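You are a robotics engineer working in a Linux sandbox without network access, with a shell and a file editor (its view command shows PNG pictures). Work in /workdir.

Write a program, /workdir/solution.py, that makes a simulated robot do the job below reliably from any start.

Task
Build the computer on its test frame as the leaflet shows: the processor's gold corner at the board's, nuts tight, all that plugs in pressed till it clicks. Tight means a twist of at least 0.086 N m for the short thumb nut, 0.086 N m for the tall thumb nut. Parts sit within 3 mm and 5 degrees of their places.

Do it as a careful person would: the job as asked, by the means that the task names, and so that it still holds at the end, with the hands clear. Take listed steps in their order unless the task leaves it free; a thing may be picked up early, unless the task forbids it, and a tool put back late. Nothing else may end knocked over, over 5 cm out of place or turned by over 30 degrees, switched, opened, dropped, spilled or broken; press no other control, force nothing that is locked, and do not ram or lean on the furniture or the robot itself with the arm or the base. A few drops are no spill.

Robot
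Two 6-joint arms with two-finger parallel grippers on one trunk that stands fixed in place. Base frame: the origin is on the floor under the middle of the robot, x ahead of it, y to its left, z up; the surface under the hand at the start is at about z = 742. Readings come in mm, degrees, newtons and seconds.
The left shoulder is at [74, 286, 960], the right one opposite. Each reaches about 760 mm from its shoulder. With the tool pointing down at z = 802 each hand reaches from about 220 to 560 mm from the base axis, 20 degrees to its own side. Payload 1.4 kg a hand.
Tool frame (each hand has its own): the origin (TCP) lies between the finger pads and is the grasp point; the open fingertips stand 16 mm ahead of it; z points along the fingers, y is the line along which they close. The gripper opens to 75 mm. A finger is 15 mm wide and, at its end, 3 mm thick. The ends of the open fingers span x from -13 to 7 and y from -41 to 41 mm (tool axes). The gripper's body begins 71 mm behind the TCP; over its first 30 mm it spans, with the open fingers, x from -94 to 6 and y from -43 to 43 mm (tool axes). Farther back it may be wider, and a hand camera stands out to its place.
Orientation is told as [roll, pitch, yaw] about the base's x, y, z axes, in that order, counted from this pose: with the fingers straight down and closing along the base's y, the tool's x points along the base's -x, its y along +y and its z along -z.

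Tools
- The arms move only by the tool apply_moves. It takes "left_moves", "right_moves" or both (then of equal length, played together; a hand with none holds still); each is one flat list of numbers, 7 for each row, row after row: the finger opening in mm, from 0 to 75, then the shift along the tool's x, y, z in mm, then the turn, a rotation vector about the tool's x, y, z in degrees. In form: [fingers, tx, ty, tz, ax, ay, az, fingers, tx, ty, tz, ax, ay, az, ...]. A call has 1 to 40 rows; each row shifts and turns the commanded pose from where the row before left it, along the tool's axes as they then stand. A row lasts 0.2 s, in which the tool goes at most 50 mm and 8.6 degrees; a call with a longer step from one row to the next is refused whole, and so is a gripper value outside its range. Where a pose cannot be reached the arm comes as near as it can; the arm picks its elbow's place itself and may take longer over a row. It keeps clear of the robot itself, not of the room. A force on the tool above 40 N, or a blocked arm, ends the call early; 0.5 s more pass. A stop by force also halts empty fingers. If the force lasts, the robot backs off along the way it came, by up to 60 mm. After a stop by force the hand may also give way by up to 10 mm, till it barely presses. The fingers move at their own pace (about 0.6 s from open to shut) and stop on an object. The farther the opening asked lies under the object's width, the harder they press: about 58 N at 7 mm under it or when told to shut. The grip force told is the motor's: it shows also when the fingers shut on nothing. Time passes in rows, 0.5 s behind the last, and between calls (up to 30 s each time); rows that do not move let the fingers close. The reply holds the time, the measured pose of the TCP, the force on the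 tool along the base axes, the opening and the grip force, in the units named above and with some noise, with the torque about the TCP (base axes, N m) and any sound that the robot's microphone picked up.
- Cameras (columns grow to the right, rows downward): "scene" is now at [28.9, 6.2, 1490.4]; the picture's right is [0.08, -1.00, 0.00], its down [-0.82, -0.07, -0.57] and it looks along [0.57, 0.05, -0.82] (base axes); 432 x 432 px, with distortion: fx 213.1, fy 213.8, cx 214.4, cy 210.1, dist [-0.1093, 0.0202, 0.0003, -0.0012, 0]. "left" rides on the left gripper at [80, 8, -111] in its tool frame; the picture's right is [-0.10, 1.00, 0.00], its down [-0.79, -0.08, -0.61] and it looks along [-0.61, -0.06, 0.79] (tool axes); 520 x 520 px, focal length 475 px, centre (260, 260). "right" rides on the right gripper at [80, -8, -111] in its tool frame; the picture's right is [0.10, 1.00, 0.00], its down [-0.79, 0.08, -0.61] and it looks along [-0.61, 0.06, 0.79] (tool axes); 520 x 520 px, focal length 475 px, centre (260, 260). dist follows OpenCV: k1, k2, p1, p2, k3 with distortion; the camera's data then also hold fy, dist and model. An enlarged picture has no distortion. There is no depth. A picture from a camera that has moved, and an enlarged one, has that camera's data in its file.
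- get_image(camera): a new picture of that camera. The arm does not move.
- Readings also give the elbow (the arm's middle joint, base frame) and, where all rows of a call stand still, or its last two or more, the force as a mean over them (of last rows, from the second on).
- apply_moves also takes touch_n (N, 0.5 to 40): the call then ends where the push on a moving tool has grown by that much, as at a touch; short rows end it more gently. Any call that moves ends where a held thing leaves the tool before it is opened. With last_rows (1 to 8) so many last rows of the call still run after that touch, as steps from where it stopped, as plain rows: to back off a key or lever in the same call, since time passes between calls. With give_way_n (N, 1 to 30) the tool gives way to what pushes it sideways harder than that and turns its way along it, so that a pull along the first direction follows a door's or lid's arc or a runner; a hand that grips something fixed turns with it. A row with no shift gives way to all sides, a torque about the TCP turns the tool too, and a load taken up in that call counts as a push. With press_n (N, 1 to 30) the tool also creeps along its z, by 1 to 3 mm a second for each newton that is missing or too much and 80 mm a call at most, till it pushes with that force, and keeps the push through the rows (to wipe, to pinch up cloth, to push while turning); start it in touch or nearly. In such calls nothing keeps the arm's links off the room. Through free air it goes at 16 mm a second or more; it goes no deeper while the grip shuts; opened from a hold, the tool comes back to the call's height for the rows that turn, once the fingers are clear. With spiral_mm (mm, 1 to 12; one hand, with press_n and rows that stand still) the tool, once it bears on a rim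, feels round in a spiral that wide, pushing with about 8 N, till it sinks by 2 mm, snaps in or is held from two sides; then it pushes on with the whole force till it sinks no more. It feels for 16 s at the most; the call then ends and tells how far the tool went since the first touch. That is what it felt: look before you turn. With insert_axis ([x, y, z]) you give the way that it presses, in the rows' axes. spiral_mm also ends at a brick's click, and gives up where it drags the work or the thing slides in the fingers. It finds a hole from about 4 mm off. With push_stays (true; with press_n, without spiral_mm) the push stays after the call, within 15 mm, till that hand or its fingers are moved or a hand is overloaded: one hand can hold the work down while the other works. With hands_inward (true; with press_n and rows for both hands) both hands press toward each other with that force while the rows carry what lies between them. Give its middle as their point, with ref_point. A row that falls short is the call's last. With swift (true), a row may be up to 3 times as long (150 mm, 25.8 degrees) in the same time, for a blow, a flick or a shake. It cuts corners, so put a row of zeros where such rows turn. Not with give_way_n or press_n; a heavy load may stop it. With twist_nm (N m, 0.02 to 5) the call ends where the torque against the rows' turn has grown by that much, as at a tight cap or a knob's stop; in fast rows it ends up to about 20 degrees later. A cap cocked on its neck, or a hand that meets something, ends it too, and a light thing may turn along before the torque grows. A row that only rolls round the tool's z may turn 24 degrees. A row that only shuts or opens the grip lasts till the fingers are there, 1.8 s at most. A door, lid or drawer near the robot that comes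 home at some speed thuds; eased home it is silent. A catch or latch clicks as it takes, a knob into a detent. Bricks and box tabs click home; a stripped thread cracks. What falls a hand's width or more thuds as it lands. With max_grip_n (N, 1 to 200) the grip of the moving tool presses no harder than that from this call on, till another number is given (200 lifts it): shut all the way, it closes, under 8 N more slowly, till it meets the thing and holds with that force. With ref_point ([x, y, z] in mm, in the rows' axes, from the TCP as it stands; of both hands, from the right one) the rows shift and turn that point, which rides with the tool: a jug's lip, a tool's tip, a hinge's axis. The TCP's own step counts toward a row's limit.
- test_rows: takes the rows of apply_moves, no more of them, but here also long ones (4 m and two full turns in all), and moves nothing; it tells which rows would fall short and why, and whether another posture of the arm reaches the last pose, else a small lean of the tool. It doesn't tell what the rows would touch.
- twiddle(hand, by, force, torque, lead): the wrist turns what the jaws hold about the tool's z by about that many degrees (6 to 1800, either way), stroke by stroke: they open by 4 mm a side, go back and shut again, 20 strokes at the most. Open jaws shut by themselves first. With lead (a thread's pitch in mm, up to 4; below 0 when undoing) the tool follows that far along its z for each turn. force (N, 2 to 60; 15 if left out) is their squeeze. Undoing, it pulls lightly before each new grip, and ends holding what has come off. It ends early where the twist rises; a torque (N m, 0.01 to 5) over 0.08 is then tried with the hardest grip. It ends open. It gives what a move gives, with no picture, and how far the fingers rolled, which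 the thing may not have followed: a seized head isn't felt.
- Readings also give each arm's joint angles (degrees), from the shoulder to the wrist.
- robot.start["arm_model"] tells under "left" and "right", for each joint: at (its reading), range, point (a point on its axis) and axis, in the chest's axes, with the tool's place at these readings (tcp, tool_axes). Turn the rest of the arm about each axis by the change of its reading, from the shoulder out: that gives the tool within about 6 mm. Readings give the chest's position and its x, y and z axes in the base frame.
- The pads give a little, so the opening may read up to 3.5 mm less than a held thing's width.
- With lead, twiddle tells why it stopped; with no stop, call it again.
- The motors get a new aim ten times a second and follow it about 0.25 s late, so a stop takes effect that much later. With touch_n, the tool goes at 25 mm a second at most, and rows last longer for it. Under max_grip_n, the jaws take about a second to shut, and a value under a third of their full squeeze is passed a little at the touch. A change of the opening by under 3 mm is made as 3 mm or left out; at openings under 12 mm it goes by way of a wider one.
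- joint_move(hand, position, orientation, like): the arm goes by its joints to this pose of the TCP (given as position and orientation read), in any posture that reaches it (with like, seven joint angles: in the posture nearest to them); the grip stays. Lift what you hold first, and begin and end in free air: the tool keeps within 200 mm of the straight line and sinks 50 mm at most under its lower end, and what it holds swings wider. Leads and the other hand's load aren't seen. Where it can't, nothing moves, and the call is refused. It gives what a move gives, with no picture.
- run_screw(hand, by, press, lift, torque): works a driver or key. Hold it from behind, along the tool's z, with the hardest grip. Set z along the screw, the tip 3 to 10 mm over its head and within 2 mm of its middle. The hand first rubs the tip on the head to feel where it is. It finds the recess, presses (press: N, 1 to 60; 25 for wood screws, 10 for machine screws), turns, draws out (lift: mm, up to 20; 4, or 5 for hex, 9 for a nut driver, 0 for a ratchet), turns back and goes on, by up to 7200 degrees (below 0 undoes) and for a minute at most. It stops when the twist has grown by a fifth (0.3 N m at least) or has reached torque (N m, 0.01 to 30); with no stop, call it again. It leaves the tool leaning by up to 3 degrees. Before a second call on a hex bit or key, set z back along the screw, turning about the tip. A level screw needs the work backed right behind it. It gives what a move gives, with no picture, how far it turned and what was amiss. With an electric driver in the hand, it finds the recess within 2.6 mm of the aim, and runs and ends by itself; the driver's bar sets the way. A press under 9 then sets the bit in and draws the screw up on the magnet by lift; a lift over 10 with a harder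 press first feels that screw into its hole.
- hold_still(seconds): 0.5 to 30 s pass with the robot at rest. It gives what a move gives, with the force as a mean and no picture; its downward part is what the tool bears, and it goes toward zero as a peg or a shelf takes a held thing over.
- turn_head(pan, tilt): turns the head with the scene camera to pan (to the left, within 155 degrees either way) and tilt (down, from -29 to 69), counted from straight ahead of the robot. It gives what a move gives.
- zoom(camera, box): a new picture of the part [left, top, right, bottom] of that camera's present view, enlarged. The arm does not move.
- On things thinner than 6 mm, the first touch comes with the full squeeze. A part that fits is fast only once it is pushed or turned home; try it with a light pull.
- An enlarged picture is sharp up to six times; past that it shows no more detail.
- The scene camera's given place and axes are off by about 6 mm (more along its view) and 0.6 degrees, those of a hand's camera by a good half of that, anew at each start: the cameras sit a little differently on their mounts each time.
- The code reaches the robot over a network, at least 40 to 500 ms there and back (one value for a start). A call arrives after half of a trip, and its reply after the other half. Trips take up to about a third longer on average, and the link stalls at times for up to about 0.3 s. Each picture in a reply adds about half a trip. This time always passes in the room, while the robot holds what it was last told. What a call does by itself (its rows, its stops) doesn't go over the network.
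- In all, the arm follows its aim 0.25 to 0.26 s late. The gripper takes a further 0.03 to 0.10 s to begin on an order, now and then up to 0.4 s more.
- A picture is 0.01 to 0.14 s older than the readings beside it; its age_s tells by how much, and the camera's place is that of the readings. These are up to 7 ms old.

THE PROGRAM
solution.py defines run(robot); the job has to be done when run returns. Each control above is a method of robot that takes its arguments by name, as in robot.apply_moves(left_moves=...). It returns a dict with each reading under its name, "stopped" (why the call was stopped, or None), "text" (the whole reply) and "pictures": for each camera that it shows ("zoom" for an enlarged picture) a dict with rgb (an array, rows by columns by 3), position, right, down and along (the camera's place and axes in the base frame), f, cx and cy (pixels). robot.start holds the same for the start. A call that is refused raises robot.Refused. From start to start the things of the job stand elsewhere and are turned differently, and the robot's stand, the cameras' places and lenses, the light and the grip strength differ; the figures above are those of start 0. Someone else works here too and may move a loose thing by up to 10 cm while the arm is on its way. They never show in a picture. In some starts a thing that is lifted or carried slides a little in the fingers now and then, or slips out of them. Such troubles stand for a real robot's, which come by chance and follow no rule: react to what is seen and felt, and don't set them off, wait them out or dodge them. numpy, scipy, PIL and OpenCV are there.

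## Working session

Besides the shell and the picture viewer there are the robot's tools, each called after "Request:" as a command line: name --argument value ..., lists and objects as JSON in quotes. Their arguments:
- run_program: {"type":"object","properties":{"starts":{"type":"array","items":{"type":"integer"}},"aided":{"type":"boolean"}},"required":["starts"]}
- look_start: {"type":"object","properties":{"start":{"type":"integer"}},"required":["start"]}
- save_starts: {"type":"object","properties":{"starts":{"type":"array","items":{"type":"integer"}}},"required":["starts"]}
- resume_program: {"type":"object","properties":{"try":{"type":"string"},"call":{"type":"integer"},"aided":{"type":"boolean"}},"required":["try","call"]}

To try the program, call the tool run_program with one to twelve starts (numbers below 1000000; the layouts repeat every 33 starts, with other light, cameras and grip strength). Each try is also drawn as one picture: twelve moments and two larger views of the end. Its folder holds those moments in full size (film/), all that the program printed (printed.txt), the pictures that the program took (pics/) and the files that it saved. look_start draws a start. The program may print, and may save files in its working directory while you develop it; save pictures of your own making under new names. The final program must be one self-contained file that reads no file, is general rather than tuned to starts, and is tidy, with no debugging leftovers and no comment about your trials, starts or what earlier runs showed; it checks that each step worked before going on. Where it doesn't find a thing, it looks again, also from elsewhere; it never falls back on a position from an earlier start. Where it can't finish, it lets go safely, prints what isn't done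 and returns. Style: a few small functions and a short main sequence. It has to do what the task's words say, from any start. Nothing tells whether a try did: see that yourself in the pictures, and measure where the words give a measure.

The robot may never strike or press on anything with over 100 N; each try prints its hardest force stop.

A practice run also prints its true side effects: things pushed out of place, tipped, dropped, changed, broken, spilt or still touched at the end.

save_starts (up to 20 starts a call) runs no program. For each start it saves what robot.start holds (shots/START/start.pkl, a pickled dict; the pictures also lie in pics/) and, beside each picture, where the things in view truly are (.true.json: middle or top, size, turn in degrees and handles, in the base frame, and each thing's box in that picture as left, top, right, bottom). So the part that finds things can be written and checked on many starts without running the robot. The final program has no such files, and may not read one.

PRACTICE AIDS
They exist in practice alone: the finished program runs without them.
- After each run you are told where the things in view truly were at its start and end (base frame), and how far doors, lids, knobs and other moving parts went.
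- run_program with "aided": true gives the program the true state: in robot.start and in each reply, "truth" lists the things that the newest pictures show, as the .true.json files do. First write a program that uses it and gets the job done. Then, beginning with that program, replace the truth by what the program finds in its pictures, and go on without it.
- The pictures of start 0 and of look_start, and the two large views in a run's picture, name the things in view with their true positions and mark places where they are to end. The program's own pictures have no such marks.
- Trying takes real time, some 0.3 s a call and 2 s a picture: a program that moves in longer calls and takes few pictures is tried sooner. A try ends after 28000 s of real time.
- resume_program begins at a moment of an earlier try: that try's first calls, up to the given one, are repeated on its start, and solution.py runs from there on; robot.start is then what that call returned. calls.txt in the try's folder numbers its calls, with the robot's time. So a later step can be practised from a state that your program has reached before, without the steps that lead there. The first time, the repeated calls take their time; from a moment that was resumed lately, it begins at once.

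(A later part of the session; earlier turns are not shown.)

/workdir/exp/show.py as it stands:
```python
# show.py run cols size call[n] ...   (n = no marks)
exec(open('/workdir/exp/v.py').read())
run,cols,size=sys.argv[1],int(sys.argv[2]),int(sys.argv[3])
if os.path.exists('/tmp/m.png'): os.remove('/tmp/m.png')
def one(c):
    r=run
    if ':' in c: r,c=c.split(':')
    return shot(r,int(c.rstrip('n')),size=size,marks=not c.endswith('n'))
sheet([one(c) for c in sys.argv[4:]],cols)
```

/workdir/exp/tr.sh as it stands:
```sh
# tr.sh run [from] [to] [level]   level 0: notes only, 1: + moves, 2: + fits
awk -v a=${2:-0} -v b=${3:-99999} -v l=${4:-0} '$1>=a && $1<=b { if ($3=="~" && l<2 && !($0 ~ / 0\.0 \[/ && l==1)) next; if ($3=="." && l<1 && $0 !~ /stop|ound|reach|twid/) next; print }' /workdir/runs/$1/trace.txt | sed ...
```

Request:
run_program --starts '[35,38,40,43,44,39,41,36]' --aided true

```text
start 35: the program ran to its end; ended at 2761 s after 1241 calls; force stops 0; side effects: none; picture: runs/032_start35/film.png
truly, at the start (base frame, mm): test frame middle [429.0, 19.0, 758.0], turned 83.0 degrees; main board middle [428.0, 312.0, 779.0], turned -91.0 degrees; processor middle [197.0, 261.0, 758.0], turned -1.0 degrees; finned cooler middle [207.0, -175.0, 765.0], turned -46.0 degrees; power supply middle [390.0, -354.0, 788.0], turned -90.0 degrees; short thumb nut middle [223.0, 408.0, 756.0], turned -171.0 degrees; tall thumb nut middle [304.0, 390.0, 769.0], turned -91.0 degrees; memory module middle [375.0, -192.0, 766.0], turned -90.0 degrees; solid state drive middle [520.0, -193.0, 798.0], turned -90.0 degrees; aerial middle [535.0, -298.0, 802.0], turned -90.0 degrees; short thumb nut middle [189.0, 316.0, 756.0], turned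 -89.0 degrees; tall thumb nut middle [305.0, 309.0, 755.0], turned -177.0 degrees; memory module middle [375.0, -234.0, 766.0], turned -90.0 degrees; solid state drive middle [520.0, -238.0, 798.0], turned -90.0 degrees; graphics card middle [375.0, -281.0, 782.0], turned -90.0 degrees; cooler fan middle [188.0, -359.0, 754.0], turned -103.0 degrees
truly, at the end (base frame, mm): test frame middle [385.0, 10.0, 758.0], turned 83.0 degrees; main board middle [376.0, -29.0, 779.0], turned 83.0 degrees; finned cooler middle [390.0, -20.0, 789.0], turned -97.0 degrees; power supply middle [396.0, 136.0, 790.0], turned 83.0 degrees; short thumb nut middle [292.0, -95.0, 774.0], turned 86.0 degrees; tall thumb nut middle [344.0, -13.0, 795.0], turned 78.0 degrees; memory module middle [382.0, -76.0, 783.0], turned -97.0 degrees; solid state drive middle [348.0, 91.0, 800.0], turned -97.0 degrees; aerial middle [269.0, -122.0, 816.0], turned -111.0 degrees; tall thumb nut middle [434.0, -24.0, 795.0], turned 14.0 degrees; memory module middle [396.0, 41.0, 783.0], turned -97.0 degrees; solid state drive middle [431.0, 81.0, 800.0], turned -96.0 degrees; aerial middle [303.0, 163.0, 816.0], turned -23.0 degrees; graphics card middle [374.0, -114.0, 799.0], turned 83.0 degrees; cooler fan middle [390.0, -20.0, 807.0], turned -97.0 degrees; wireless card middle [333.0, -46.0, 779.0], turned 83.0 degrees
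2 a pose was out of reach

start 38: the program ran to its end; ended at 2049 s after 1067 calls; force stops 0; side effects: none; picture: runs/032_start38/film.png
truly, at the start (base frame, mm): test frame middle [549.0, -79.0, 758.0], turned -91.0 degrees; main board middle [572.0, 195.0, 779.0], turned -91.0 degrees; processor middle [341.0, 144.0, 758.0], turned -1.0 degrees; finned cooler middle [332.0, -324.0, 765.0], turned -52.0 degrees; power supply middle [509.0, -436.0, 788.0], turned -89.0 degrees; tall thumb nut middle [377.0, 324.0, 748.0], turned -144.0 degrees; memory module middle [492.0, -275.0, 766.0], turned -89.0 degrees; solid state drive middle [637.0, -274.0, 798.0], turned -89.0 degrees; aerial middle [654.0, -378.0, 802.0], turned -89.0 degrees; short thumb nut middle [338.0, 207.0, 756.0], turned -150.0 degrees; tall thumb nut middle [456.0, 247.0, 754.0], turned 126.0 degrees; memory module middle [493.0, -317.0, 766.0], turned -89.0 degrees; solid state drive middle [638.0, -319.0, 798.0], turned -89.0 degrees; aerial middle [654.0, -433.0, 802.0], turned -89.0 degrees; graphics card middle [493.0, -365.0, 782.0], turned -89.0 degrees; cooler fan middle [359.0, -432.0, 755.0], turned -89.0 degrees
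truly, at the end (base frame, mm): test frame middle [381.0, -65.0, 758.0], turned -89.0 degrees; main board middle [384.0, -24.0, 779.0], turned -89.0 degrees; finned cooler middle [372.0, -37.0, 789.0], turned -89.0 degrees; power supply middle [388.0, -191.0, 790.0], turned -88.0 degrees; memory module middle [371.0, 21.0, 783.0], turned -89.0 degrees; solid state drive middle [429.0, -140.0, 800.0], turned -89.0 degrees; aerial middle [478.0, 82.0, 816.0], turned -15.0 degrees; tall thumb nut middle [418.0, -36.0, 795.0], turned 28.0 degrees; memory module middle [374.0, -97.0, 783.0], turned -89.0 degrees; solid state drive middle [345.0, -142.0, 800.0], turned -89.0 degrees; aerial middle [484.0, -205.0, 816.0], turned -15.0 degrees; graphics card middle [375.0, 60.0, 799.0], turned -89.0 degrees; cooler fan middle [372.0, -37.0, 807.0], turned -89.0 degrees; beeper middle [427.0, -69.0, 774.0], turned -141.0 degrees; boot stick middle [285.0, -167.0, 775.0], turned 91.0 degrees; orange box middle [470.0, 447.0, 758.0], turned -90.0 degrees

start 40: the program ran to its end; ended at 2111 s after 1077 calls; force stops 0; side effects: none; picture: runs/032_start40/film.png
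truly, at the start (base frame, mm): test frame middle [552.0, 3.0, 758.0], turned -90.0 degrees; main board middle [576.0, 278.0, 779.0], turned -91.0 degrees; processor middle [346.0, 227.0, 758.0], turned -1.0 degrees; finned cooler middle [316.0, -231.0, 765.0], turned 175.0 degrees; power supply middle [485.0, -353.0, 788.0], turned -91.0 degrees; short thumb nut middle [266.0, 381.0, 750.0], turned -144.0 degrees; tall thumb nut middle [402.0, 392.0, 753.0], turned 104.0 degrees; memory module middle [472.0, -192.0, 766.0], turned -91.0 degrees; solid state drive middle [617.0, -194.0, 798.0], turned -91.0 degrees; aerial middle [631.0, -299.0, 802.0], turned -91.0 degrees; short thumb nut middle [363.0, 346.0, 755.0], turned -94.0 degrees; tall thumb nut middle [467.0, 325.0, 754.0], turned -172.0 degrees; memory module middle [472.0, -234.0, 766.0], turned -91.0 degrees; solid state drive middle [617.0, -239.0, 798.0], turned -91.0 degrees; aerial middle [630.0, -354.0, 802.0], turned -91.0 degrees; graphics card middle [471.0, -281.0, 782.0], turned -91.0 degrees
truly, at the end (base frame, mm): test frame middle [375.0, -10.0, 758.0], turned -89.0 degrees; main board middle [379.0, 31.0, 779.0], turned -89.0 degrees; finned cooler middle [366.0, 18.0, 789.0], turned -89.0 degrees; power supply middle [382.0, -136.0, 790.0], turned -89.0 degrees; tall thumb nut middle [322.0, 18.0, 795.0], turned 58.0 degrees; memory module middle [366.0, 77.0, 783.0], turned -89.0 degrees; solid state drive middle [424.0, -85.0, 800.0], turned -89.0 degrees; aerial middle [472.0, 137.0, 816.0], turned -29.0 degrees; short thumb nut middle [303.0, -16.0, 774.0], turned 101.0 degrees; tall thumb nut middle [412.0, 20.0, 795.0], turned -60.0 degrees; memory module middle [368.0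, -41.0, 783.0], turned -89.0 degrees; solid state drive middle [340.0, -87.0, 800.0], turned -89.0 degrees; aerial middle [478.0, -150.0, 816.0], turned -14.0 degrees; graphics card middle [369.0, 115.0, 799.0], turned -89.0 degrees; cooler fan middle [366.0, 18.0, 807.0], turned -89.0 degrees; clock cell middle [304.0, 48.0, 774.0], turned -88.0 degrees

start 43: the program ran to its end; ended at 2667 s after 1228 calls; force stops 0; side effects: none; picture: runs/032_start43/film.png
truly, at the start (base frame, mm): test frame middle [558.0, 152.0, 758.0], turned -88.0 degrees; main board middle [618.0, 433.0, 779.0], turned -89.0 degrees; processor middle [388.0, 376.0, 758.0], turned 1.0 degrees; finned cooler middle [358.0, 134.0, 759.0], turned -83.0 degrees; power supply middle [540.0, -204.0, 788.0], turned -90.0 degrees; tall thumb nut middle [454.0, 541.0, 752.0], turned 106.0 degrees; memory module middle [525.0, -42.0, 766.0], turned -90.0 degrees; solid state drive middle [670.0, -43.0, 798.0], turned -90.0 degrees; aerial middle [685.0, -148.0, 802.0], turned -90.0 degrees; tall thumb nut middle [480.0, 457.0, 754.0], turned 24.0 degrees; memory module middle [525.0, -84.0, 766.0], turned -90.0 degrees; solid state drive middle [670.0, -88.0, 798.0], turned -90.0 degrees; aerial middle [685.0, -203.0, 802.0], turned -90.0 degrees; graphics card middle [525.0, -131.0, 782.0], turned -90.0 degrees; cooler fan middle [390.0, -198.0, 755.0], turned -90.0 degrees; boot stick middle [496.0, 377.0, 773.0], turned -89.0 degrees
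truly, at the end (base frame, mm): test frame middle [426.0, 162.0, 758.0], turned -88.0 degrees; main board middle [429.0, 201.0, 779.0], turned -88.0 degrees; finned cooler middle [417.0, 190.0, 789.0], turned -88.0 degrees; power supply middle [436.0, 35.0, 790.0], turned -88.0 degrees; tall thumb nut middle [373.0, 187.0, 795.0], turned -1.0 degrees; memory module middle [416.0, 247.0, 783.0], turned -88.0 degrees; solid state drive middle [476.0, 87.0, 800.0], turned -88.0 degrees; aerial middle [521.0, 310.0, 816.0], turned -11.0 degrees; tall thumb nut middle [463.0, 191.0, 795.0], turned 60.0 degrees; memory module middle [420.0, 129.0, 783.0], turned -88.0 degrees; solid state drive middle [392.0, 84.0, 800.0], turned -88.0 degrees; aerial middle [531.0, 23.0, 816.0], turned -26.0 degrees; graphics card middle [418.0, 285.0, 799.0], turned -88.0 degrees; cooler fan middle [417.0, 190.0, 807.0], turned 2.0 degrees; wireless card middle [469.0, 225.0, 779.0], turned 94.0 degrees; beeper middle [473.0, 157.0, 774.0], turned 39.0 degrees

start 44: the program ran to its end; ended at 2602 s after 1207 calls; force stops 0; side effects: none; picture: runs/032_start44/film.png
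truly, at the start (base frame, mm): test frame middle [558.0, -45.0, 758.0], turned -91.0 degrees; main board middle [617.0, 275.0, 779.0], turned -88.0 degrees; processor middle [390.0, 211.0, 758.0], turned 2.0 degrees; finned cooler middle [359.0, -239.0, 765.0], turned -130.0 degrees; power supply middle [570.0, -404.0, 788.0], turned 91.0 degrees; short thumb nut middle [316.0, 323.0, 750.0], turned 164.0 degrees; tall thumb nut middle [475.0, 364.0, 755.0], turned -160.0 degrees; memory module middle [525.0, -242.0, 766.0], turned -90.0 degrees; solid state drive middle [670.0, -243.0, 798.0], turned -90.0 degrees; aerial middle [685.0, -348.0, 802.0], turned -90.0 degrees; short thumb nut middle [318.0, 235.0, 750.0], turned 53.0 degrees; tall thumb nut middle [444.0, 228.0, 755.0], turned -170.0 degrees; memory module middle [525.0, -284.0, 766.0], turned -90.0 degrees; solid state drive middle [670.0, -288.0, 798.0], turned -90.0 degrees; aerial middle [685.0, -403.0, 802.0], turned -90.0 degrees; graphics card middle [525.0, -331.0, 782.0], turned -90.0 degrees
truly, at the end (base frame, mm): test frame middle [437.0, -6.0, 758.0], turned -93.0 degrees; main board middle [443.0, 34.0, 779.0], turned -93.0 degrees; finned cooler middle [430.0, 22.0, 789.0], turned -93.0 degrees; power supply middle [436.0, -133.0, 790.0], turned 87.0 degrees; tall thumb nut middle [386.0, 25.0, 795.0], turned -49.0 degrees; memory module middle [434.0, 81.0, 783.0], turned -93.0 degrees; solid state drive middle [481.0, -84.0, 800.0], turned -92.0 degrees; aerial middle [544.0, 134.0, 816.0], turned 51.0 degrees; tall thumb nut middle [476.0, 21.0, 795.0], turned -16.0 degrees; memory module middle [428.0, -37.0, 783.0], turned -93.0 degrees; solid state drive middle [397.0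, -81.0, 800.0], turned -92.0 degrees; aerial middle [531.0, -153.0, 816.0], turned -3.0 degrees; graphics card middle [439.0, 119.0, 799.0], turned -93.0 degrees; cooler fan middle [430.0, 22.0, 807.0], turned -93.0 degrees; beeper middle [483.0, -14.0, 774.0], turned 113.0 degrees; boot stick middle [336.0, -102.0, 775.0], turned -91.0 degrees

start 39: the program ran to its end; ended at 2319 s after 1162 calls; force stops 0; side effects: none; picture: runs/032_start39/film.png
truly, at the start (base frame, mm): test frame middle [462.0, -139.0, 758.0], turned -1.0 degrees; main board middle [515.0, 203.0, 779.0], turned -88.0 degrees; processor middle [287.0, 139.0, 758.0], turned 2.0 degrees; finned cooler middle [233.0, -257.0, 763.0], turned -176.0 degrees; power supply middle [486.0, -448.0, 788.0], turned 98.0 degrees; short thumb nut middle [228.0, 289.0, 750.0], turned 93.0 degrees; tall thumb nut middle [374.0, 321.0, 748.0], turned 72.0 degrees; memory module middle [425.0, -292.0, 766.0], turned -90.0 degrees; solid state drive middle [570.0, -293.0, 798.0], turned -90.0 degrees; aerial middle [585.0, -398.0, 802.0], turned -90.0 degrees; short thumb nut middle [274.0, 186.0, 755.0], turned -59.0 degrees; tall thumb nut middle [360.0, 215.0, 754.0], turned 178.0 degrees; memory module middle [425.0, -334.0, 766.0], turned -90.0 degrees; solid state drive middle [570.0, -338.0, 798.0], turned -90.0 degrees; aerial middle [585.0, -453.0, 802.0], turned -90.0 degrees; graphics card middle [425.0, -381.0, 782.0], turned -90.0 degrees
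truly, at the end (base frame, mm): test frame middle [383.0, -81.0, 758.0], turned -6.0 degrees; main board middle [343.0, -72.0, 779.0], turned -6.0 degrees; finned cooler middle [354.0, -85.0, 789.0], turned 174.0 degrees; power supply middle [508.0, -89.0, 790.0], turned 174.0 degrees; tall thumb nut middle [349.0, -130.0, 795.0], turned -56.0 degrees; memory module middle [296.0, -79.0, 783.0], turned -5.0 degrees; solid state drive middle [463.0, -42.0, 800.0], turned -6.0 degrees; aerial middle [249.0, 32.0, 816.0], turned -110.0 degrees; memory module middle [414.0, -91.0, 783.0], turned -6.0 degrees; solid state drive middle [455.0, -126.0, 800.0], turned -5.0 degrees; aerial middle [534.0, 4.0, 816.0], turned -81.0 degrees; graphics card middle [258.0, -72.0, 799.0], turned -5.0 degrees; cooler fan middle [354.0, -85.0, 807.0], turned 84.0 degrees; boot stick middle [473.0, -188.0, 775.0], turned -5.0 degrees; orange box middle [420.0, 447.0, 758.0], turned -90.0 degrees; card holder middle [435.0, -377.0, 757.0], turned -90.0 degrees

start 41: the program ran to its end; ended at 2152 s after 1075 calls; force stops 0; side effects: none; picture: runs/032_start41/film.png
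truly, at the start (base frame, mm): test frame middle [448.0, -21.0, 758.0], turned -5.0 degrees; main board middle [573.0, 269.0, 779.0], turned -88.0 degrees; processor middle [345.0, 205.0, 758.0], turned 2.0 degrees; finned cooler middle [385.0, -286.0, 765.0], turned 180.0 degrees; power supply middle [505.0, -387.0, 788.0], turned -92.0 degrees; short thumb nut middle [368.0, 351.0, 756.0], turned -91.0 degrees; tall thumb nut middle [462.0, 346.0, 755.0], turned 75.0 degrees; memory module middle [496.0, -225.0, 766.0], turned -92.0 degrees; solid state drive middle [641.0, -230.0, 798.0], turned -92.0 degrees; aerial middle [652.0, -336.0, 802.0], turned -92.0 degrees; short thumb nut middle [280.0, 273.0, 749.0], turned -15.0 degrees; tall thumb nut middle [428.0, 293.0, 755.0], turned 129.0 degrees; memory module middle [495.0, -267.0, 766.0], turned -92.0 degrees; solid state drive middle [639.0, -275.0, 798.0], turned -92.0 degrees; graphics card middle [493.0, -314.0, 782.0], turned -92.0 degrees; cooler fan middle [296.0, -372.0, 753.0], turned 87.0 degrees
truly, at the end (base frame, mm): test frame middle [426.0, -65.0, 758.0], turned -3.0 degrees; main board middle [386.0, -58.0, 779.0], turned -3.0 degrees; finned cooler middle [397.0, -71.0, 789.0], turned 178.0 degrees; power supply middle [552.0, -67.0, 790.0], turned -3.0 degrees; tall thumb nut middle [395.0, -115.0, 795.0], turned 154.0 degrees; memory module middle [339.0, -68.0, 783.0], turned -2.0 degrees; solid state drive middle [504.0, -22.0, 800.0], turned -3.0 degrees; aerial middle [286.0, 41.0, 816.0], turned 41.0 degrees; short thumb nut middle [315.0, 20.0, 774.0], turned -137.0 degrees; tall thumb nut middle [399.0, -25.0, 795.0], turned -36.0 degrees; memory module middle [457.0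, -73.0, 783.0], turned -2.0 degrees; solid state drive middle [501.0, -106.0, 800.0], turned -3.0 degrees; aerial middle [573.0, 28.0, 816.0], turned -92.0 degrees; graphics card middle [301.0, -62.0, 799.0], turned -2.0 degrees; cooler fan middle [397.0, -71.0, 807.0], turned 178.0 degrees; boot stick middle [522.0, -167.0, 775.0], turned 178.0 degrees

start 36: the program ran to its end; ended at 3136 s after 1407 calls; force stops 0; side effects: none; picture: runs/032_start36/film.png
truly, at the start (base frame, mm): test frame middle [549.0, -93.0, 758.0], turned -86.0 degrees; main board middle [569.0, 205.0, 779.0], turned -95.0 degrees; processor middle [335.0, 171.0, 758.0], turned -5.0 degrees; finned cooler middle [305.0, -438.0, 765.0], turned 37.0 degrees; power supply middle [490.0, -454.0, 788.0], turned -90.0 degrees; short thumb nut middle [267.0, 270.0, 750.0], turned 123.0 degrees; tall thumb nut middle [362.0, 288.0, 755.0], turned -106.0 degrees; memory module middle [475.0, -292.0, 766.0], turned -90.0 degrees; solid state drive middle [620.0, -293.0, 798.0], turned -90.0 degrees; aerial middle [635.0, -398.0, 802.0], turned -90.0 degrees; short thumb nut middle [273.0, 151.0, 750.0], turned -135.0 degrees; tall thumb nut middle [401.0, 194.0, 755.0], turned 92.0 degrees; memory module middle [475.0, -334.0, 766.0], turned -90.0 degrees; solid state drive middle [620.0, -338.0, 798.0], turned -90.0 degrees; aerial middle [635.0, -453.0, 802.0], turned -90.0 degrees; graphics card middle [475.0, -381.0, 782.0], turned -90.0 degrees
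truly, at the end (base frame, mm): test frame middle [384.0, -60.0, 758.0], turned -85.0 degrees; main board middle [385.0, -19.0, 779.0], turned -85.0 degrees; finned cooler middle [375.0, -32.0, 789.0], turned 94.0 degrees; power supply middle [399.0, -185.0, 790.0], turned -85.0 degrees; short thumb nut middle [313.0, -71.0, 774.0], turned 108.0 degrees; tall thumb nut middle [419.0, -28.0, 795.0], turned -2.0 degrees; memory module middle [369.0, 26.0, 783.0], turned -85.0 degrees; solid state drive middle [438.0, -131.0, 800.0], turned -86.0 degrees; aerial middle [472.0, 93.0, 816.0], turned -23.0 degrees; tall thumb nut middle [329.0, -36.0, 795.0], turned 112.0 degrees; memory module middle [379.0, -92.0, 783.0], turned -85.0 degrees; solid state drive middle [354.0, -138.0, 800.0], turned -85.0 degrees; aerial middle [496.0, -193.0, 816.0], turned 3.0 degrees; graphics card middle [370.0, 64.0, 799.0], turned -85.0 degrees; cooler fan middle [375.0, -32.0, 807.0], turned -175.0 degrees; wireless card middle [423.0, 6.0, 779.0], turned -85.0 degrees
```

```bash
cd /workdir; python exp/sum.py 032_start35 032_start38 032_start40 032_start43 032_start44 032_start39 032_start41 032_start36 | cut -c1-1300; python exp/slips.py | sed -n '/032_/,$p' | cut -c1-130
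```

```text
032_start35 start | 0:main@55 l. | 1:sn@88 llr. | 2:sn@226 REACH@232 REACH@253 l REACH@277 l MISS@318 lr REACH@341 | 3:proc@358 ll. | 4:beep@412 lr.........<snap> | 5:wire@504 l.<snap> | 6:coin@534 l....<snap> | 7:memo@600 r.<snap> | 8:memo@629 r.<snap> | 9:finn@660 r. | 10:tn@695 l. | 11:tn@795 lr... | 12:cool@915 rr.<snap> | 13:grap@974 rl.<snap> | 14:powe@1022 r... | 15:soli@1065 r SLIP@1067 r.<snap> | 16:soli@1112 r.<snap> | 17:boot@1139 l.<snap> | 18:aeri@1169 r..<snap> | 19:aeri@1202 r..<snap> | 20:chec@1236 | 20:end@1241 

032_start38 start | 0:main@80 l. | 1:sn@110 rl.. | 2:sn@224 lr.. | 3:proc@333 l.. | 4:beep@364 rl.<snap> | 5:wire@414 l..<snap> | 6:coin@448 l..<snap> | 7:memo@479 r.<snap> | 8:memo@511 r.<snap> | 9:finn@541 r. | 10:tn@575 lr.. | 11:tn@688 l. | 12:cool@793 r..<snap> | 13:grap@833 r.<snap> | 14:powe@863 r. | 15:soli@899 r...<snap> | 16:soli@936 r.<snap> | 17:boot@966 l.<snap> | 18:aeri@995 r.<snap> | 19:aeri@1027 r.<snap> | 20:chec@1062 | 20:end@1067 

032_start40 start | 0:main@60 l. | 1:sn@87 rl. | 2:sn@217 ll. | 3:proc@335 l. | 4:beep@364 lr..<snap> | 5:wire@418 l.<snap> | 6:coin@447 l.<snap> | 7:memo@476 r.<snap> | 8:memo@505 r MISS@515 r.<snap> | 9:finn@567 r... | 10:tn@608 lr. | 11:tn@719 l.. | 12:cool@815 r.<snap> | 13:grap@849 r.<snap> | 14:powe@881 r. | 15:soli@918 r.<snap> | 16:soli@951 r.<snap> | 17:boot@980 l.<snap> | 18:aeri@1012 r.<snap> | 19:aeri@1040 r.<snap> | 20:chec@1071 | 20:end@1077 

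032_start43 start | 0:main@87 l. | 1:sn@117 l... | 2:sn@215 l.. | 3:proc@309 l.. | 4:beep@338 ll..<snap> | 5:wire@398 l.<snap> | 6:coin@427 l.......<snap> | 7:memo@507 l..<snap> | 8:memo@552 r the memory module is not as it@556 r....<snap> | 9:finn@623 l the finned cooler has slipped @641 l. | 10:tn@693 l. | 11:tn@782 lr.. | 12:cool@893 l..<snap> | 13:grap@937 rl.<snap> | 14:powe@985 r. | 15:soli@1025 r.<snap> | 16:soli@1057 r.<snap> | 17:boot@1088 l.<snap> | 18:aeri@1118 rrl.<snap> | 19:aeri@1191 r.<snap> | 20:chec@1223 | 20:end@1228 

032_start44 start | 0:main@89 l the fingers do not get down be@98 l. | 1:sn@147 l. | 2:sn@255 lr. | 3:proc@362 l. | 4:beep@391 lr.<snap> | 5:wire@441 l.<snap> | 6:coin@472 l...<snap>. | 7:memo@536 r.<snap> | 8:memo@568 r.<snap> | 9:finn@601 r. | 10:tn@635 lr. | 11:tn@751 lr... | 12:cool@869 r..<snap> | 13:grap@907 r.<snap> | 14:powe@940 r. | 15:soli@979 r.....<snap> | 16:soli@1024 r..<snap> | 17:boot@1058 l.<snap> | 18:aeri@1092 rrl.<snap> | 19:aeri@1168 r.<snap> | 20:chec@1202 | 20:end@1207 

032_start39 start | 0:main@56 l. | 1:sn@86 lr.. SLIP@188 | 2:sn@244 lr.... | 3:proc@363 r. | 4:beep@394 lr......... NOGO@514 r.<snap> | 5:wire@535 l.<snap> | 6:coin@563 l...<snap> | 7:memo@607 r.<snap> | 8:memo@638 r.<snap> | 9:finn@670 r. | 10:tn@704 l. | 11:tn@793 lr. | 12:cool@898 r.<snap> | 13:grap@934 r.<snap> | 14:powe@964 r. | 15:soli@1003 r.<snap> | 16:soli@1031 r..<snap> | 17:boot@1065 r.<snap> | 18:aeri@1095 r.<snap> | 19:aeri@1126 r..<snap> | 20:chec@1157 | 20:end@1162 

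032_start41 start | 0:main@55 l.. | 1:sn@86 l. | 2:sn@175 lr. | 3:proc@283 l... | 4:beep@317 lr....<snap> | 5:wire@382 l.<snap> | 6:coin@411 l..<snap> | 7:memo@453 r.<snap> | 8:memo@484 r.<snap> | 9:finn@514 r. | 10:tn@550 lr. | 11:tn@663 l.. | 12:cool@755 r....<snap> | 13:grap@809 r.<snap> | 14:powe@841 r. | 15:soli@879 r.<snap> | 16:soli@908 r.<snap> | 17:boot@935 llr.<snap> | 18:aeri@1009 r.<snap> | 19:aeri@1040 r.<snap> | 20:chec@1070 | 20:end@1075 

032_start36 start the cooler fan is not as it wa@38 | 0:main@115 l MISS@128 l.. | 1:sn@182 lr MISS@200 ll. | 2:sn@327 lr. | 3:proc@444 l. | 4:beep@473 lr...<snap> | 5:wire@530 l.<snap> | 6:coin@560 l......... NOGO@637 l......... NOGO@747 l.....<snap> | 7:memo@821 r.<snap> | 8:memo@853 r.<snap> | 9:finn@884 r. | 10:tn@918 lr.. | 11:tn@1030 r. | 12:cool@1125 r...<snap> | 13:grap@1166 r.<snap> | 14:powe@1197 r. | 15:soli@1234 r.<snap> | 16:soli@1264 r.<snap> | 17:boot@1295 l...<snap> | 18:aeri@1340 r.<snap> | 19:aeri@1372 r.<snap> | 20:chec@1402 | 20:end@1407 

032_start35 1241 t2761 S
  slide 986 13 graphics card [-2  0  4  3  1  2] after 7s
  slide 990 13 graphics card [ 4 -2 -7 -6 -1 -1] after 17s
  slide 993 13 graphics card [ 5  4  1 -1  0  1] after 20s
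  slide 996 13 graphics card [-1 -4  0  0  0 -1] after 24s
  OUT 1067 15 solid state drive after 0s calls 0 row 11 of 28 way [('right', np.int64(7),  ([-0. , -4.2, 80.7]), 15)] 1.2 [355.2 9
  slide 1128 16 solid state drive [-1  0 -5  0  0  0] after 16s
032_start36 1407 t3136 S
  slide 1331 17 boot stick [2 0 4 0 0 0] after 54s
032_start39 1162 t2318 S
  OUT 188 1 short thumb nut after 6s calls 2 row 14 of 14 way [('left', np.int64(10),  ([11.9, -3.2, 0.5]), 15), ('right', np.int6
032_start41 1075 t2152 S
  slide 978 17 boot stick [  3 -11   1 -12  -4  -4] after 14s
  slide 981 17 boot stick [-6  9  2 11  4  3] after 17s
  slide 996 17 boot stick [ 1  0 -5 -1 -1  0] after 23s
032_start43 1228 t2667 S
  OUT 641 9 finned cooler after 2s calls 1 row 4 of 4 way [('left', np.int64(58),  ([-4.2, 0. , 32.7]), 14)] 1.09 [410.8 182.9 772
  slide 1132 18 aerial [  1   0 -10  -7   0   0] after 9s
032_start44 1207 t2602 S
  slide 1045 16 solid state drive [  2   0 -16   0  -1  -1] after 17s
  slide 1107 18 aerial [ 0  0 -7 -5  0  0] after 10s
  slide 1133 18 aerial [ 0 -1  4 -7 -1 -1] after 10s
  slide 1137 18 aerial [-1  7 -3  4  0  0] after 20s
  slide 1143 18 aerial [0 7 2 4 0 1] after 26s
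  slide 1155 18 aerial [ 6 -2 -7 -1 -4  0] after 22s
```

```bash
cd /workdir; W=210 bash exp/tr.sh 032_start35 226 358 1 | grep -v "~" | head -150
```

```text
226 t556  r n3 p[304.1 -89.8 833.3] F[-1.2 -0.3 -2.6] g29.9
226 t556 STEP 2 short thumb nut
226 t556 STATE 2
227 t566  r n40 p[155.3 -521.1 1000.2] F[2.7 -3.5 2.2] g29.9
228 t567  r n2 p[155.2 -521 1000.2] F[1.8 -0.2 0.1] g29.9
229 t571  l n15 p[213.8 335.1 823] F[4 2.7 -0.7] g74.8
232 t578  l n25 p[211.8 296.9 845] F[-0.4 -0.3 0.8] g74.8 left hand out of reach, approached as far as the arm can: row 24 (row 24: the arm would meet the robot's body; short by 15.0 mm and 0.0 degrees)
232 t578 TROUBLE a pose was out of reach
233 t580  l n1 p[211.8 297 845.2] F[0.1 0.2 0.3] g74.8
234 t581  r n1 p[155 -521.1 1000.4] F[0.4 0.3 -0.2] g29.9
235 t582  l n3 p[211.7 298.5 894.9] F[1.4 -0.8 -1.7] g74.8
236 t583  joint l n0 p[211.7 298.2 894.8] F[0 -0.6 1.3] g74.8
237 t589  l n24 p[148.3 520.6 1000.6] F[0.1 -1.1 -2.4] g74.8
250 t602  l n16 p[209.9 322.6 818.7] F[-0.1 0.5 0.2] g74.8
253 t609  l n24 p[212.6 297.1 840.3] F[-1.3 1.9 1.9] g74.8 left hand out of reach, approached as far as the arm can: row 23 (row 23: the arm would meet the robot's body; short by 6.0 mm and 0.0 degrees)
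253 t609 TROUBLE a pose was out of reach
254 t610  l n1 p[212.6 297.1 840.4] F[0.2 1.4 1.5] g74.8
255 t612  r n1 p[154.7 -521.1 1000.7] F[0.2 -0.6 -0.5] g29.9
256 t613  l n3 p[214.3 300.2 887.1] F[1.2 -0.4 -1.9] g74.8
257 t614  joint l n0 p[214.3 300.3 887.1] F[-0.1 -0.1 1.1] g74.8
258 t620  l n24 p[151.5 519.9 1001] F[-0.6 -1.1 -1] g74.8
271 t635  l n24 p[208.1 348.5 813] F[0.2 0 1.9] g74.8
274 t643  l n31 p[213.7 258.5 864.5] F[1.3 -0.5 1.3] g74.8
276 t643 way [('left', (16), array([15 , 8.7, 15]), 30)] 13.76 [238 29 750]
277 t666  l n32 p[209.4 325.7 846.5] F[1.1 -1.2 0.6] g26.9 left hand out of reach, approached as far as the arm can: row 25 (row 25: the arm would meet the robot's body; short by 23.0 mm and 2.0 degrees)
277 t666 TROUBLE a pose was out of reach
278 t668  l n1 p[209.4 325.8 846.6] F[-0.2 0.1 1] g26.9
279 t669  r n1 p[154.3 -521.2 1001.1] F[-0.3 -0.4 -0.2] g29.9
280 t670  l n3 p[209.7 324.1 908.5] F[-3.9 0.1 -1.9] g26.9
281 t671  joint l n0 p[209.8 324 908.5] F[-0.2 -0.1 0.5] g26.9
282 t678  l n29 p[149.5 518.9 1000] F[0.4 -0.5 -1.6] g26.9
295 t694  l n27 p[391.5 7.3 994.4] F[-2.5 1.3 -2.1] g75.1
297 t702  l n29 p[340.9 200.2 912.1] F[1.8 0.5 -0.5] g75.1
299 t706  l n13 p[208.8 404.9 935.2] F[0.6 -0.3 0.2] g75.1
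301 t713  l n21 p[151.8 517.8 994] F[-0.9 -1.9 -0.6] g75.1
302 t718  r n20 p[299.8 -99.5 949] F[-1.6 -0.2 -0.6] g75.1
304 t726  r n29 p[403.8 12 996.5] F[-0.7 -3.3 -1.5] g75.1
306 t736  r n40 p[260 -324 948.9] F[0.9 -0.4 -2.7] g75.1
307 t738  r n3 p[256.8 -324.6 948.3] F[1 -0.6 0.9] g75.1
308 t738 way [('left', (16), array([15 , 8.6, 15]), 30)] 14.55 [454 293 756.3]
309 t761  r n14 p[152.4 -519.9 997.6] F[-0.5 1.6 -1.6] g75.1
310 t767  l n28 p[220.9 326.7 803.1] F[1.5 1.2 0.5] g27.2
313 t770  l n2 p[210.9 327.4 783.1] F[-0.8 -0.8 1.5] g27.2
315 t772  l n3 p[201.3 326.9 769.9] F[0.5 -0.1 1.2] g27.2
317 t774  l n4 p[202.1 326.8 768.7] F[0.7 -0.7 0.2] g27.2
317 t774 grasp off [0 -0.4 -2 0 -0.7 0.1]
318 t776  l n1 p[200.7 327.5 775.4] F[1 -0.4 5.6] g0.0
318 t776 TROUBLE the fingers missed the short thumb nut
319 t777  l n1 p[199.2 327.9 769.6] F[2.6 0.1 -0.4] g15.0
320 t778  r n1 p[152.5 -520.3 997.8] F[-0.8 1.5 -0.4] g75.1
321 t780  l n3 p[200.1 327.6 811.1] F[2.4 0.3 -2.4] g15.0
322 t788  l n33 p[149.2 522.5 999.6] F[-0.2 0.1 -1.9] g15.0
335 t802  l n22 p[213.7 301.1 810.6] F[-0.1 0.8 2.1] g74.5
338 t811  l n33 p[209.6 347.1 809.8] F[0.1 -0.2 1.6] g74.5
340 t811 way [('left', (10), array([14.1, 8.1, -0.9]), 30), ('right', (16), array([-5.6, -3.2, 28.9]), 112)] 13.96 [464.9 11.7 764]
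341 t829  l n33 p[209 346.2 809] F[0.4 0.9 -0.2] g21.1 left hand out of reach, approached as far as the arm can: row 4 (row 4: the arm would meet the robot's body; short by 4.0 mm and 6.0 degrees)
341 t829 TROUBLE a pose was out of reach
341 t829 FAILED 2 a pose was out of reach
342 t830  l n1 p[209 346.2 809] F[0.3 0.5 -0.3] g21.1
343 t831  r n1 p[152.2 -520.6 997.9] F[0.2 0.9 0.3] g75.1
344 t833  l n3 p[212.7 349.4 848.9] F[-2.5 -3 -1.2] g21.1
345 t834  joint l n0 p[212.9 349 848.9] F[-1 -0.5 -0.5] g21.1
346 t840  l n23 p[149.7 520.7 999.5] F[0.4 -0.4 -1.7] g21.1
358 t840 STEP 3 processor
358 t840 STATE 3
358 t840 way [('left', (37), array([4.2, 0 , 18.1]), 15)] 9.98 [398 309 748.3]
```

```bash
cd /workdir; cat src/40_kin.py; sed -n 230,234p runs/032_start35/calls.txt; ls runs/032_start35 | head -40; grep -h "would meet" runs/0[23]*/trace.txt | sed -E 's/.*(l|r) n[0-9]+ p(\[[^]]*\]).*\(row [0-9]+: (.*)/\1 \2 \3/' | sort | uniq -c | sort -rn | head -50
```

```text
# ---------------------------------------------------------------- the arms' geometry

SIDE = {'left': 1, 'right': -1}
RANGES = np.array([[-148, 173], [-88, 118], [25, 172], [-88, 88], [2, 178], [-118, 118]])
STIFFNESS = np.array([80, 80, 80, 12, 10, 10])  # N m per radian
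DRAG = np.array([.13, .38, .14, .08, .27, .15])  # degrees by which friction holds each joint back


def joints_for(side, poses):
    """The six joint angles that put the tool at a pose (or at each of many); the arm is stretched out where it is too far."""
    s, x, y, z = SIDE[side], poses[..., :3, 0], poses[..., :3, 1], poses[..., :3, 2]
    wrist = poses[..., :3, 3] - 166.4 * z - 44 * x - [60, 300 * s, 960]
    heading = np.arctan2(wrist[..., 1], wrist[..., 0])
    ahead = unit(wrist * [1, 1, 0])
    pitch = np.arctan2((z * ahead).sum(-1), z[..., 2]) % (2 * np.pi)
    r, h = (wrist * ahead).sum(-1) - 20 - 73.8 * np.sin(pitch), wrist[..., 2] - 73.8 * np.cos(pitch)
    bend = np.arccos(np.clip((r * r + h * h - 264 ** 2 - 252.2 ** 2) / (2 * 264 * 252.2), -1, np.cos(np.radians(12))))
    shoulder = np.arctan2(r, h) - np.arctan2(252.2 * np.sin(bend), 264 + 252.2 * np.cos(bend))
    elbow = bend + np.radians(13.76)
    k = np.cos(pitch)[..., None] * ahead - np.sin(pitch)[..., None] * Z
    sway = np.arcsin(np.clip(np.cross(ahead, z)[..., 2], -1, 1))
    return np.degrees(np.stack([-s * heading, shoulder, elbow, pitch - shoulder - elbow, np.pi / 2 + s * sway,
                                s * np.arctan2((k * y).sum(-1), (k * x).sum(-1))], -1))


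def strain(joints):
    """A cost that grows as the joints near the ends of their ranges; infinite where they leave no room for corrections."""
    room = np.minimum(joints - RANGES[:, 0], RANGES[:, 1] - joints)
    return np.where(room.min(-1) < 4, np.inf, (6 / np.maximum(room, 4) ** 2 * [4, 4, 30, 4, 4, 4]).sum(-1))


def chain(side, joints):
    """The tool's pose at these joint angles (or at each set of many), and each joint's place and axis."""
    s, angles = SIDE[side], np.moveaxis(np.radians(joints - np.array([0, 0, 0, 0, 90, 0])), -1, 0)[..., None, None]
    pose, places, axes = shift(60, 300 * s, 960) + 0 * angles[0], [], []
    for offset, axis, angle in zip((0 * X, 20 * X, 264 * Z, 245 * Z - 60 * X, 73.8 * Z, 0 * X), (-s * Z, Y, Y, Y, -s * X, -s * Z), angles):
        (x, y, z), pose = axis, pose @ shift(*offset)
        places.append(pose[..., :3, 3])
        axes.append(pose[..., :3, :3] @ axis)
        skew = np.array([[0, -z, y, 0], [z, 0, -x, 0], [-y, x, 0, 0], [0, 0, 0, 0]])
        pose = pose @ (np.eye(4) + np.sin(angle) * skew + (1 - np.cos(angle)) * (skew @ skew))
    return pose @ shift(44, 0, 166.4), np.stack(places, -2), np.stack(axes, -2)


def jacobian(side, joints):
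    """Shift (mm) and turn (degrees) of the tool per degree of each joint."""
    pose, places, axes = chain(side, joints)
    return np.c_[np.radians(np.cross(axes, pose[:3, 3] - places)), axes].T


def lead(side, joints, force, point):
    """By how many degrees the commanded joints have to lead the joints for the hand to push with a force at a point."""
    _, places, axes = chain(side, joints)
    return np.degrees(np.cross(axes, point - places) @ force / 1000 / STIFFNESS)
230 571.7 s get_image
231 572.4 s zoom
232 578.5 s apply_moves
233 579.6 s apply_moves
234 580.7 s apply_moves
calls.txt
film
film.png
pics
printed.txt
seen.pkl
solution.py
state_0.pkl
state_1.pkl
state_10.pkl
state_11.pkl
state_12.pkl
state_13.pkl
state_14.pkl
state_15.pkl
state_16.pkl
state_17.pkl
state_18.pkl
state_19.pkl
state_2.pkl
state_3.pkl
state_4.pkl
state_5.pkl
state_6.pkl
state_7.pkl
state_8.pkl
state_9.pkl
state_s.pkl
trace.txt
      2 l [339.4 -88.  804.5] the arm would meet the robot's body; short by 17.0 mm and 1.0 degrees) left joints allow a turn about the tool's z of: [0.0, -50.0]
      1 r [392.6 165.9 836.8] the arm would meet the other arm; short by 6.0 mm and 0.0 degrees) right joints allow a turn about the tool's z of: [50.0, 0.0]
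      1 r [307.  -31.6 871.6] the arm would meet the robot's body; short by 4.0 mm and 1.0 degrees) right joints allow a turn about the tool's z of: [20.0, 0.0]
      1 r [ 99.6  -4.9 943.9] the arm would meet the robot's body; short by 11.0 mm and 1.0 degrees) right joints allow a turn about the tool's z of: [0.0, -90.0]
      1 r [ 406.6 -112.6  832.2] the arm would meet the robot's body; short by 7.0 mm and 1.0 degrees) right joints allow a turn about the tool's z of: [0.0, -150.0]
      1 r [ 228.1 -362.7  834.1] the arm would meet the robot's body; short by 13.0 mm and 0.0 degrees) right joints allow a turn about the tool's z of: [130.0, -130.0]
      1 r [ 226.7 -361.7  861.8] the arm would meet the robot's body; short by 5.0 mm and 0.0 degrees) right joints allow a turn about the tool's z of: [130.0, -130.0]
      1 r [ 191.1 -270.2  922.5] the arm would meet the robot's body; short by 5.0 mm and 6.0 degrees) right joints allow a turn about the tool's z of: [110.0, -90.0] stops so far: 3, the hardest at 41 N
      1 l [354.8 259.9 814.7] the arm would meet the other arm; short by 12.0 mm and 0.0 degrees) left joints allow a turn about the tool's z of: [220.0, -20.0]
      1 l [339.4 -87.9 804.6] the arm would meet the robot's body; short by 17.0 mm and 1.0 degrees) left joints allow a turn about the tool's z of: [0.0, -50.0]
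      1 l [339.4 -87.9 804.6] the arm would meet the robot's body; short by 16.0 mm and 1.0 degrees) left joints allow a turn about the tool's z of: [0.0, -50.0]
      1 l [339.  -88.2 804.7] the arm would meet the robot's body; short by 7.0 mm and 1.0 degrees) left joints allow a turn about the tool's z of: [0.0, -50.0]
      1 l [338.9 260.5 818.3] the arm would meet the other arm; short by 13.0 mm and 0.0 degrees) left joints allow a turn about the tool's z of: [220.0, -20.0]
      1 l [236.5 370.7 807.9] the arm would meet the robot's body; short by 5.0 mm and 0.0 degrees) left joints allow a turn about the tool's z of: [200.0, -10.0]
      1 l [212.6 297.1 840.3] the arm would meet the robot's body; short by 6.0 mm and 0.0 degrees) left joints allow a turn about the tool's z of: [120.0, 0.0]
      1 l [211.8 296.9 845. ] the arm would meet the robot's body; short by 15.0 mm and 0.0 degrees) left joints allow a turn about the tool's z of: [120.0, 0.0]
      1 l [209.4 325.7 846.5] the arm would meet the robot's body; short by 23.0 mm and 2.0 degrees) left joints allow a turn about the tool's z of: [60.0, -180.0]
      1 l [209.  346.2 809. ] the arm would meet the robot's body; short by 4.0 mm and 6.0 degrees) left joints allow a turn about the tool's z of: [50.0, -140.0]
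      1 l [191.8 318.1 855.5] the arm would meet the robot's body; short by 22.0 mm and 0.0 degrees) left joints allow a turn about the tool's z of: [60.0, -50.0]
      1 l [189.2 319.3 856.6] the arm would meet the robot's body; short by 19.0 mm and 0.0 degrees) left joints allow a turn about the tool's z of: [50.0, -40.0]
      1 l [185.7 321.1 866.9] the arm would meet the robot's body; short by 24.0 mm and 0.0 degrees) left joints allow a turn about the tool's z of: [40.0, -30.0]
      1 l [183.2 315.8 865.2] the arm would meet the robot's body; short by 21.0 mm and 0.0 degrees) left joints allow a turn about the tool's z of: [40.0, -40.0]
      1 l [136.5 -22.  954.5] the arm would meet the robot's body; short by 16.0 mm and 2.0 degrees) left joints allow a turn about the tool's z of: [150.0, -30.0]
      1 l [136.3 -19.5 966.3] the arm would meet the robot's body; short by 17.0 mm and 2.0 degrees) left joints allow a turn about the tool's z of: [140.0, -30.0]
      1 l [ 364.4 -191.   823.9] the arm would meet the robot's body; short by 8.0 mm and 1.0 degrees) left joints allow a turn about the tool's z of: [160.0, 0.0]
      1 l [ 363.8 -191.2  823.9] the arm would meet the robot's body; short by 8.0 mm and 1.0 degrees) left joints allow a turn about the tool's z of: [180.0, 0.0]
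      1 l [ 321.6 -148.8  790.8] the arm would meet the robot's body; short by 6.0 mm and 1.0 degrees) left joints allow a turn about the tool's z of: [60.0, -50.0]
      1 l [ 310.1 -138.9  793.3] the arm would meet the robot's body; short by 4.0 mm and 1.0 degrees) left joints allow a turn about the tool's z of: [80.0, -60.0]
```

```bash
cd /workdir; python exp/show.py 032_start35 3 420 230 251 272 275 311 339; grep -l test_rows exp/*.py
```

```text
exp/e3.py
exp/r4.py
exp/r7.py
```

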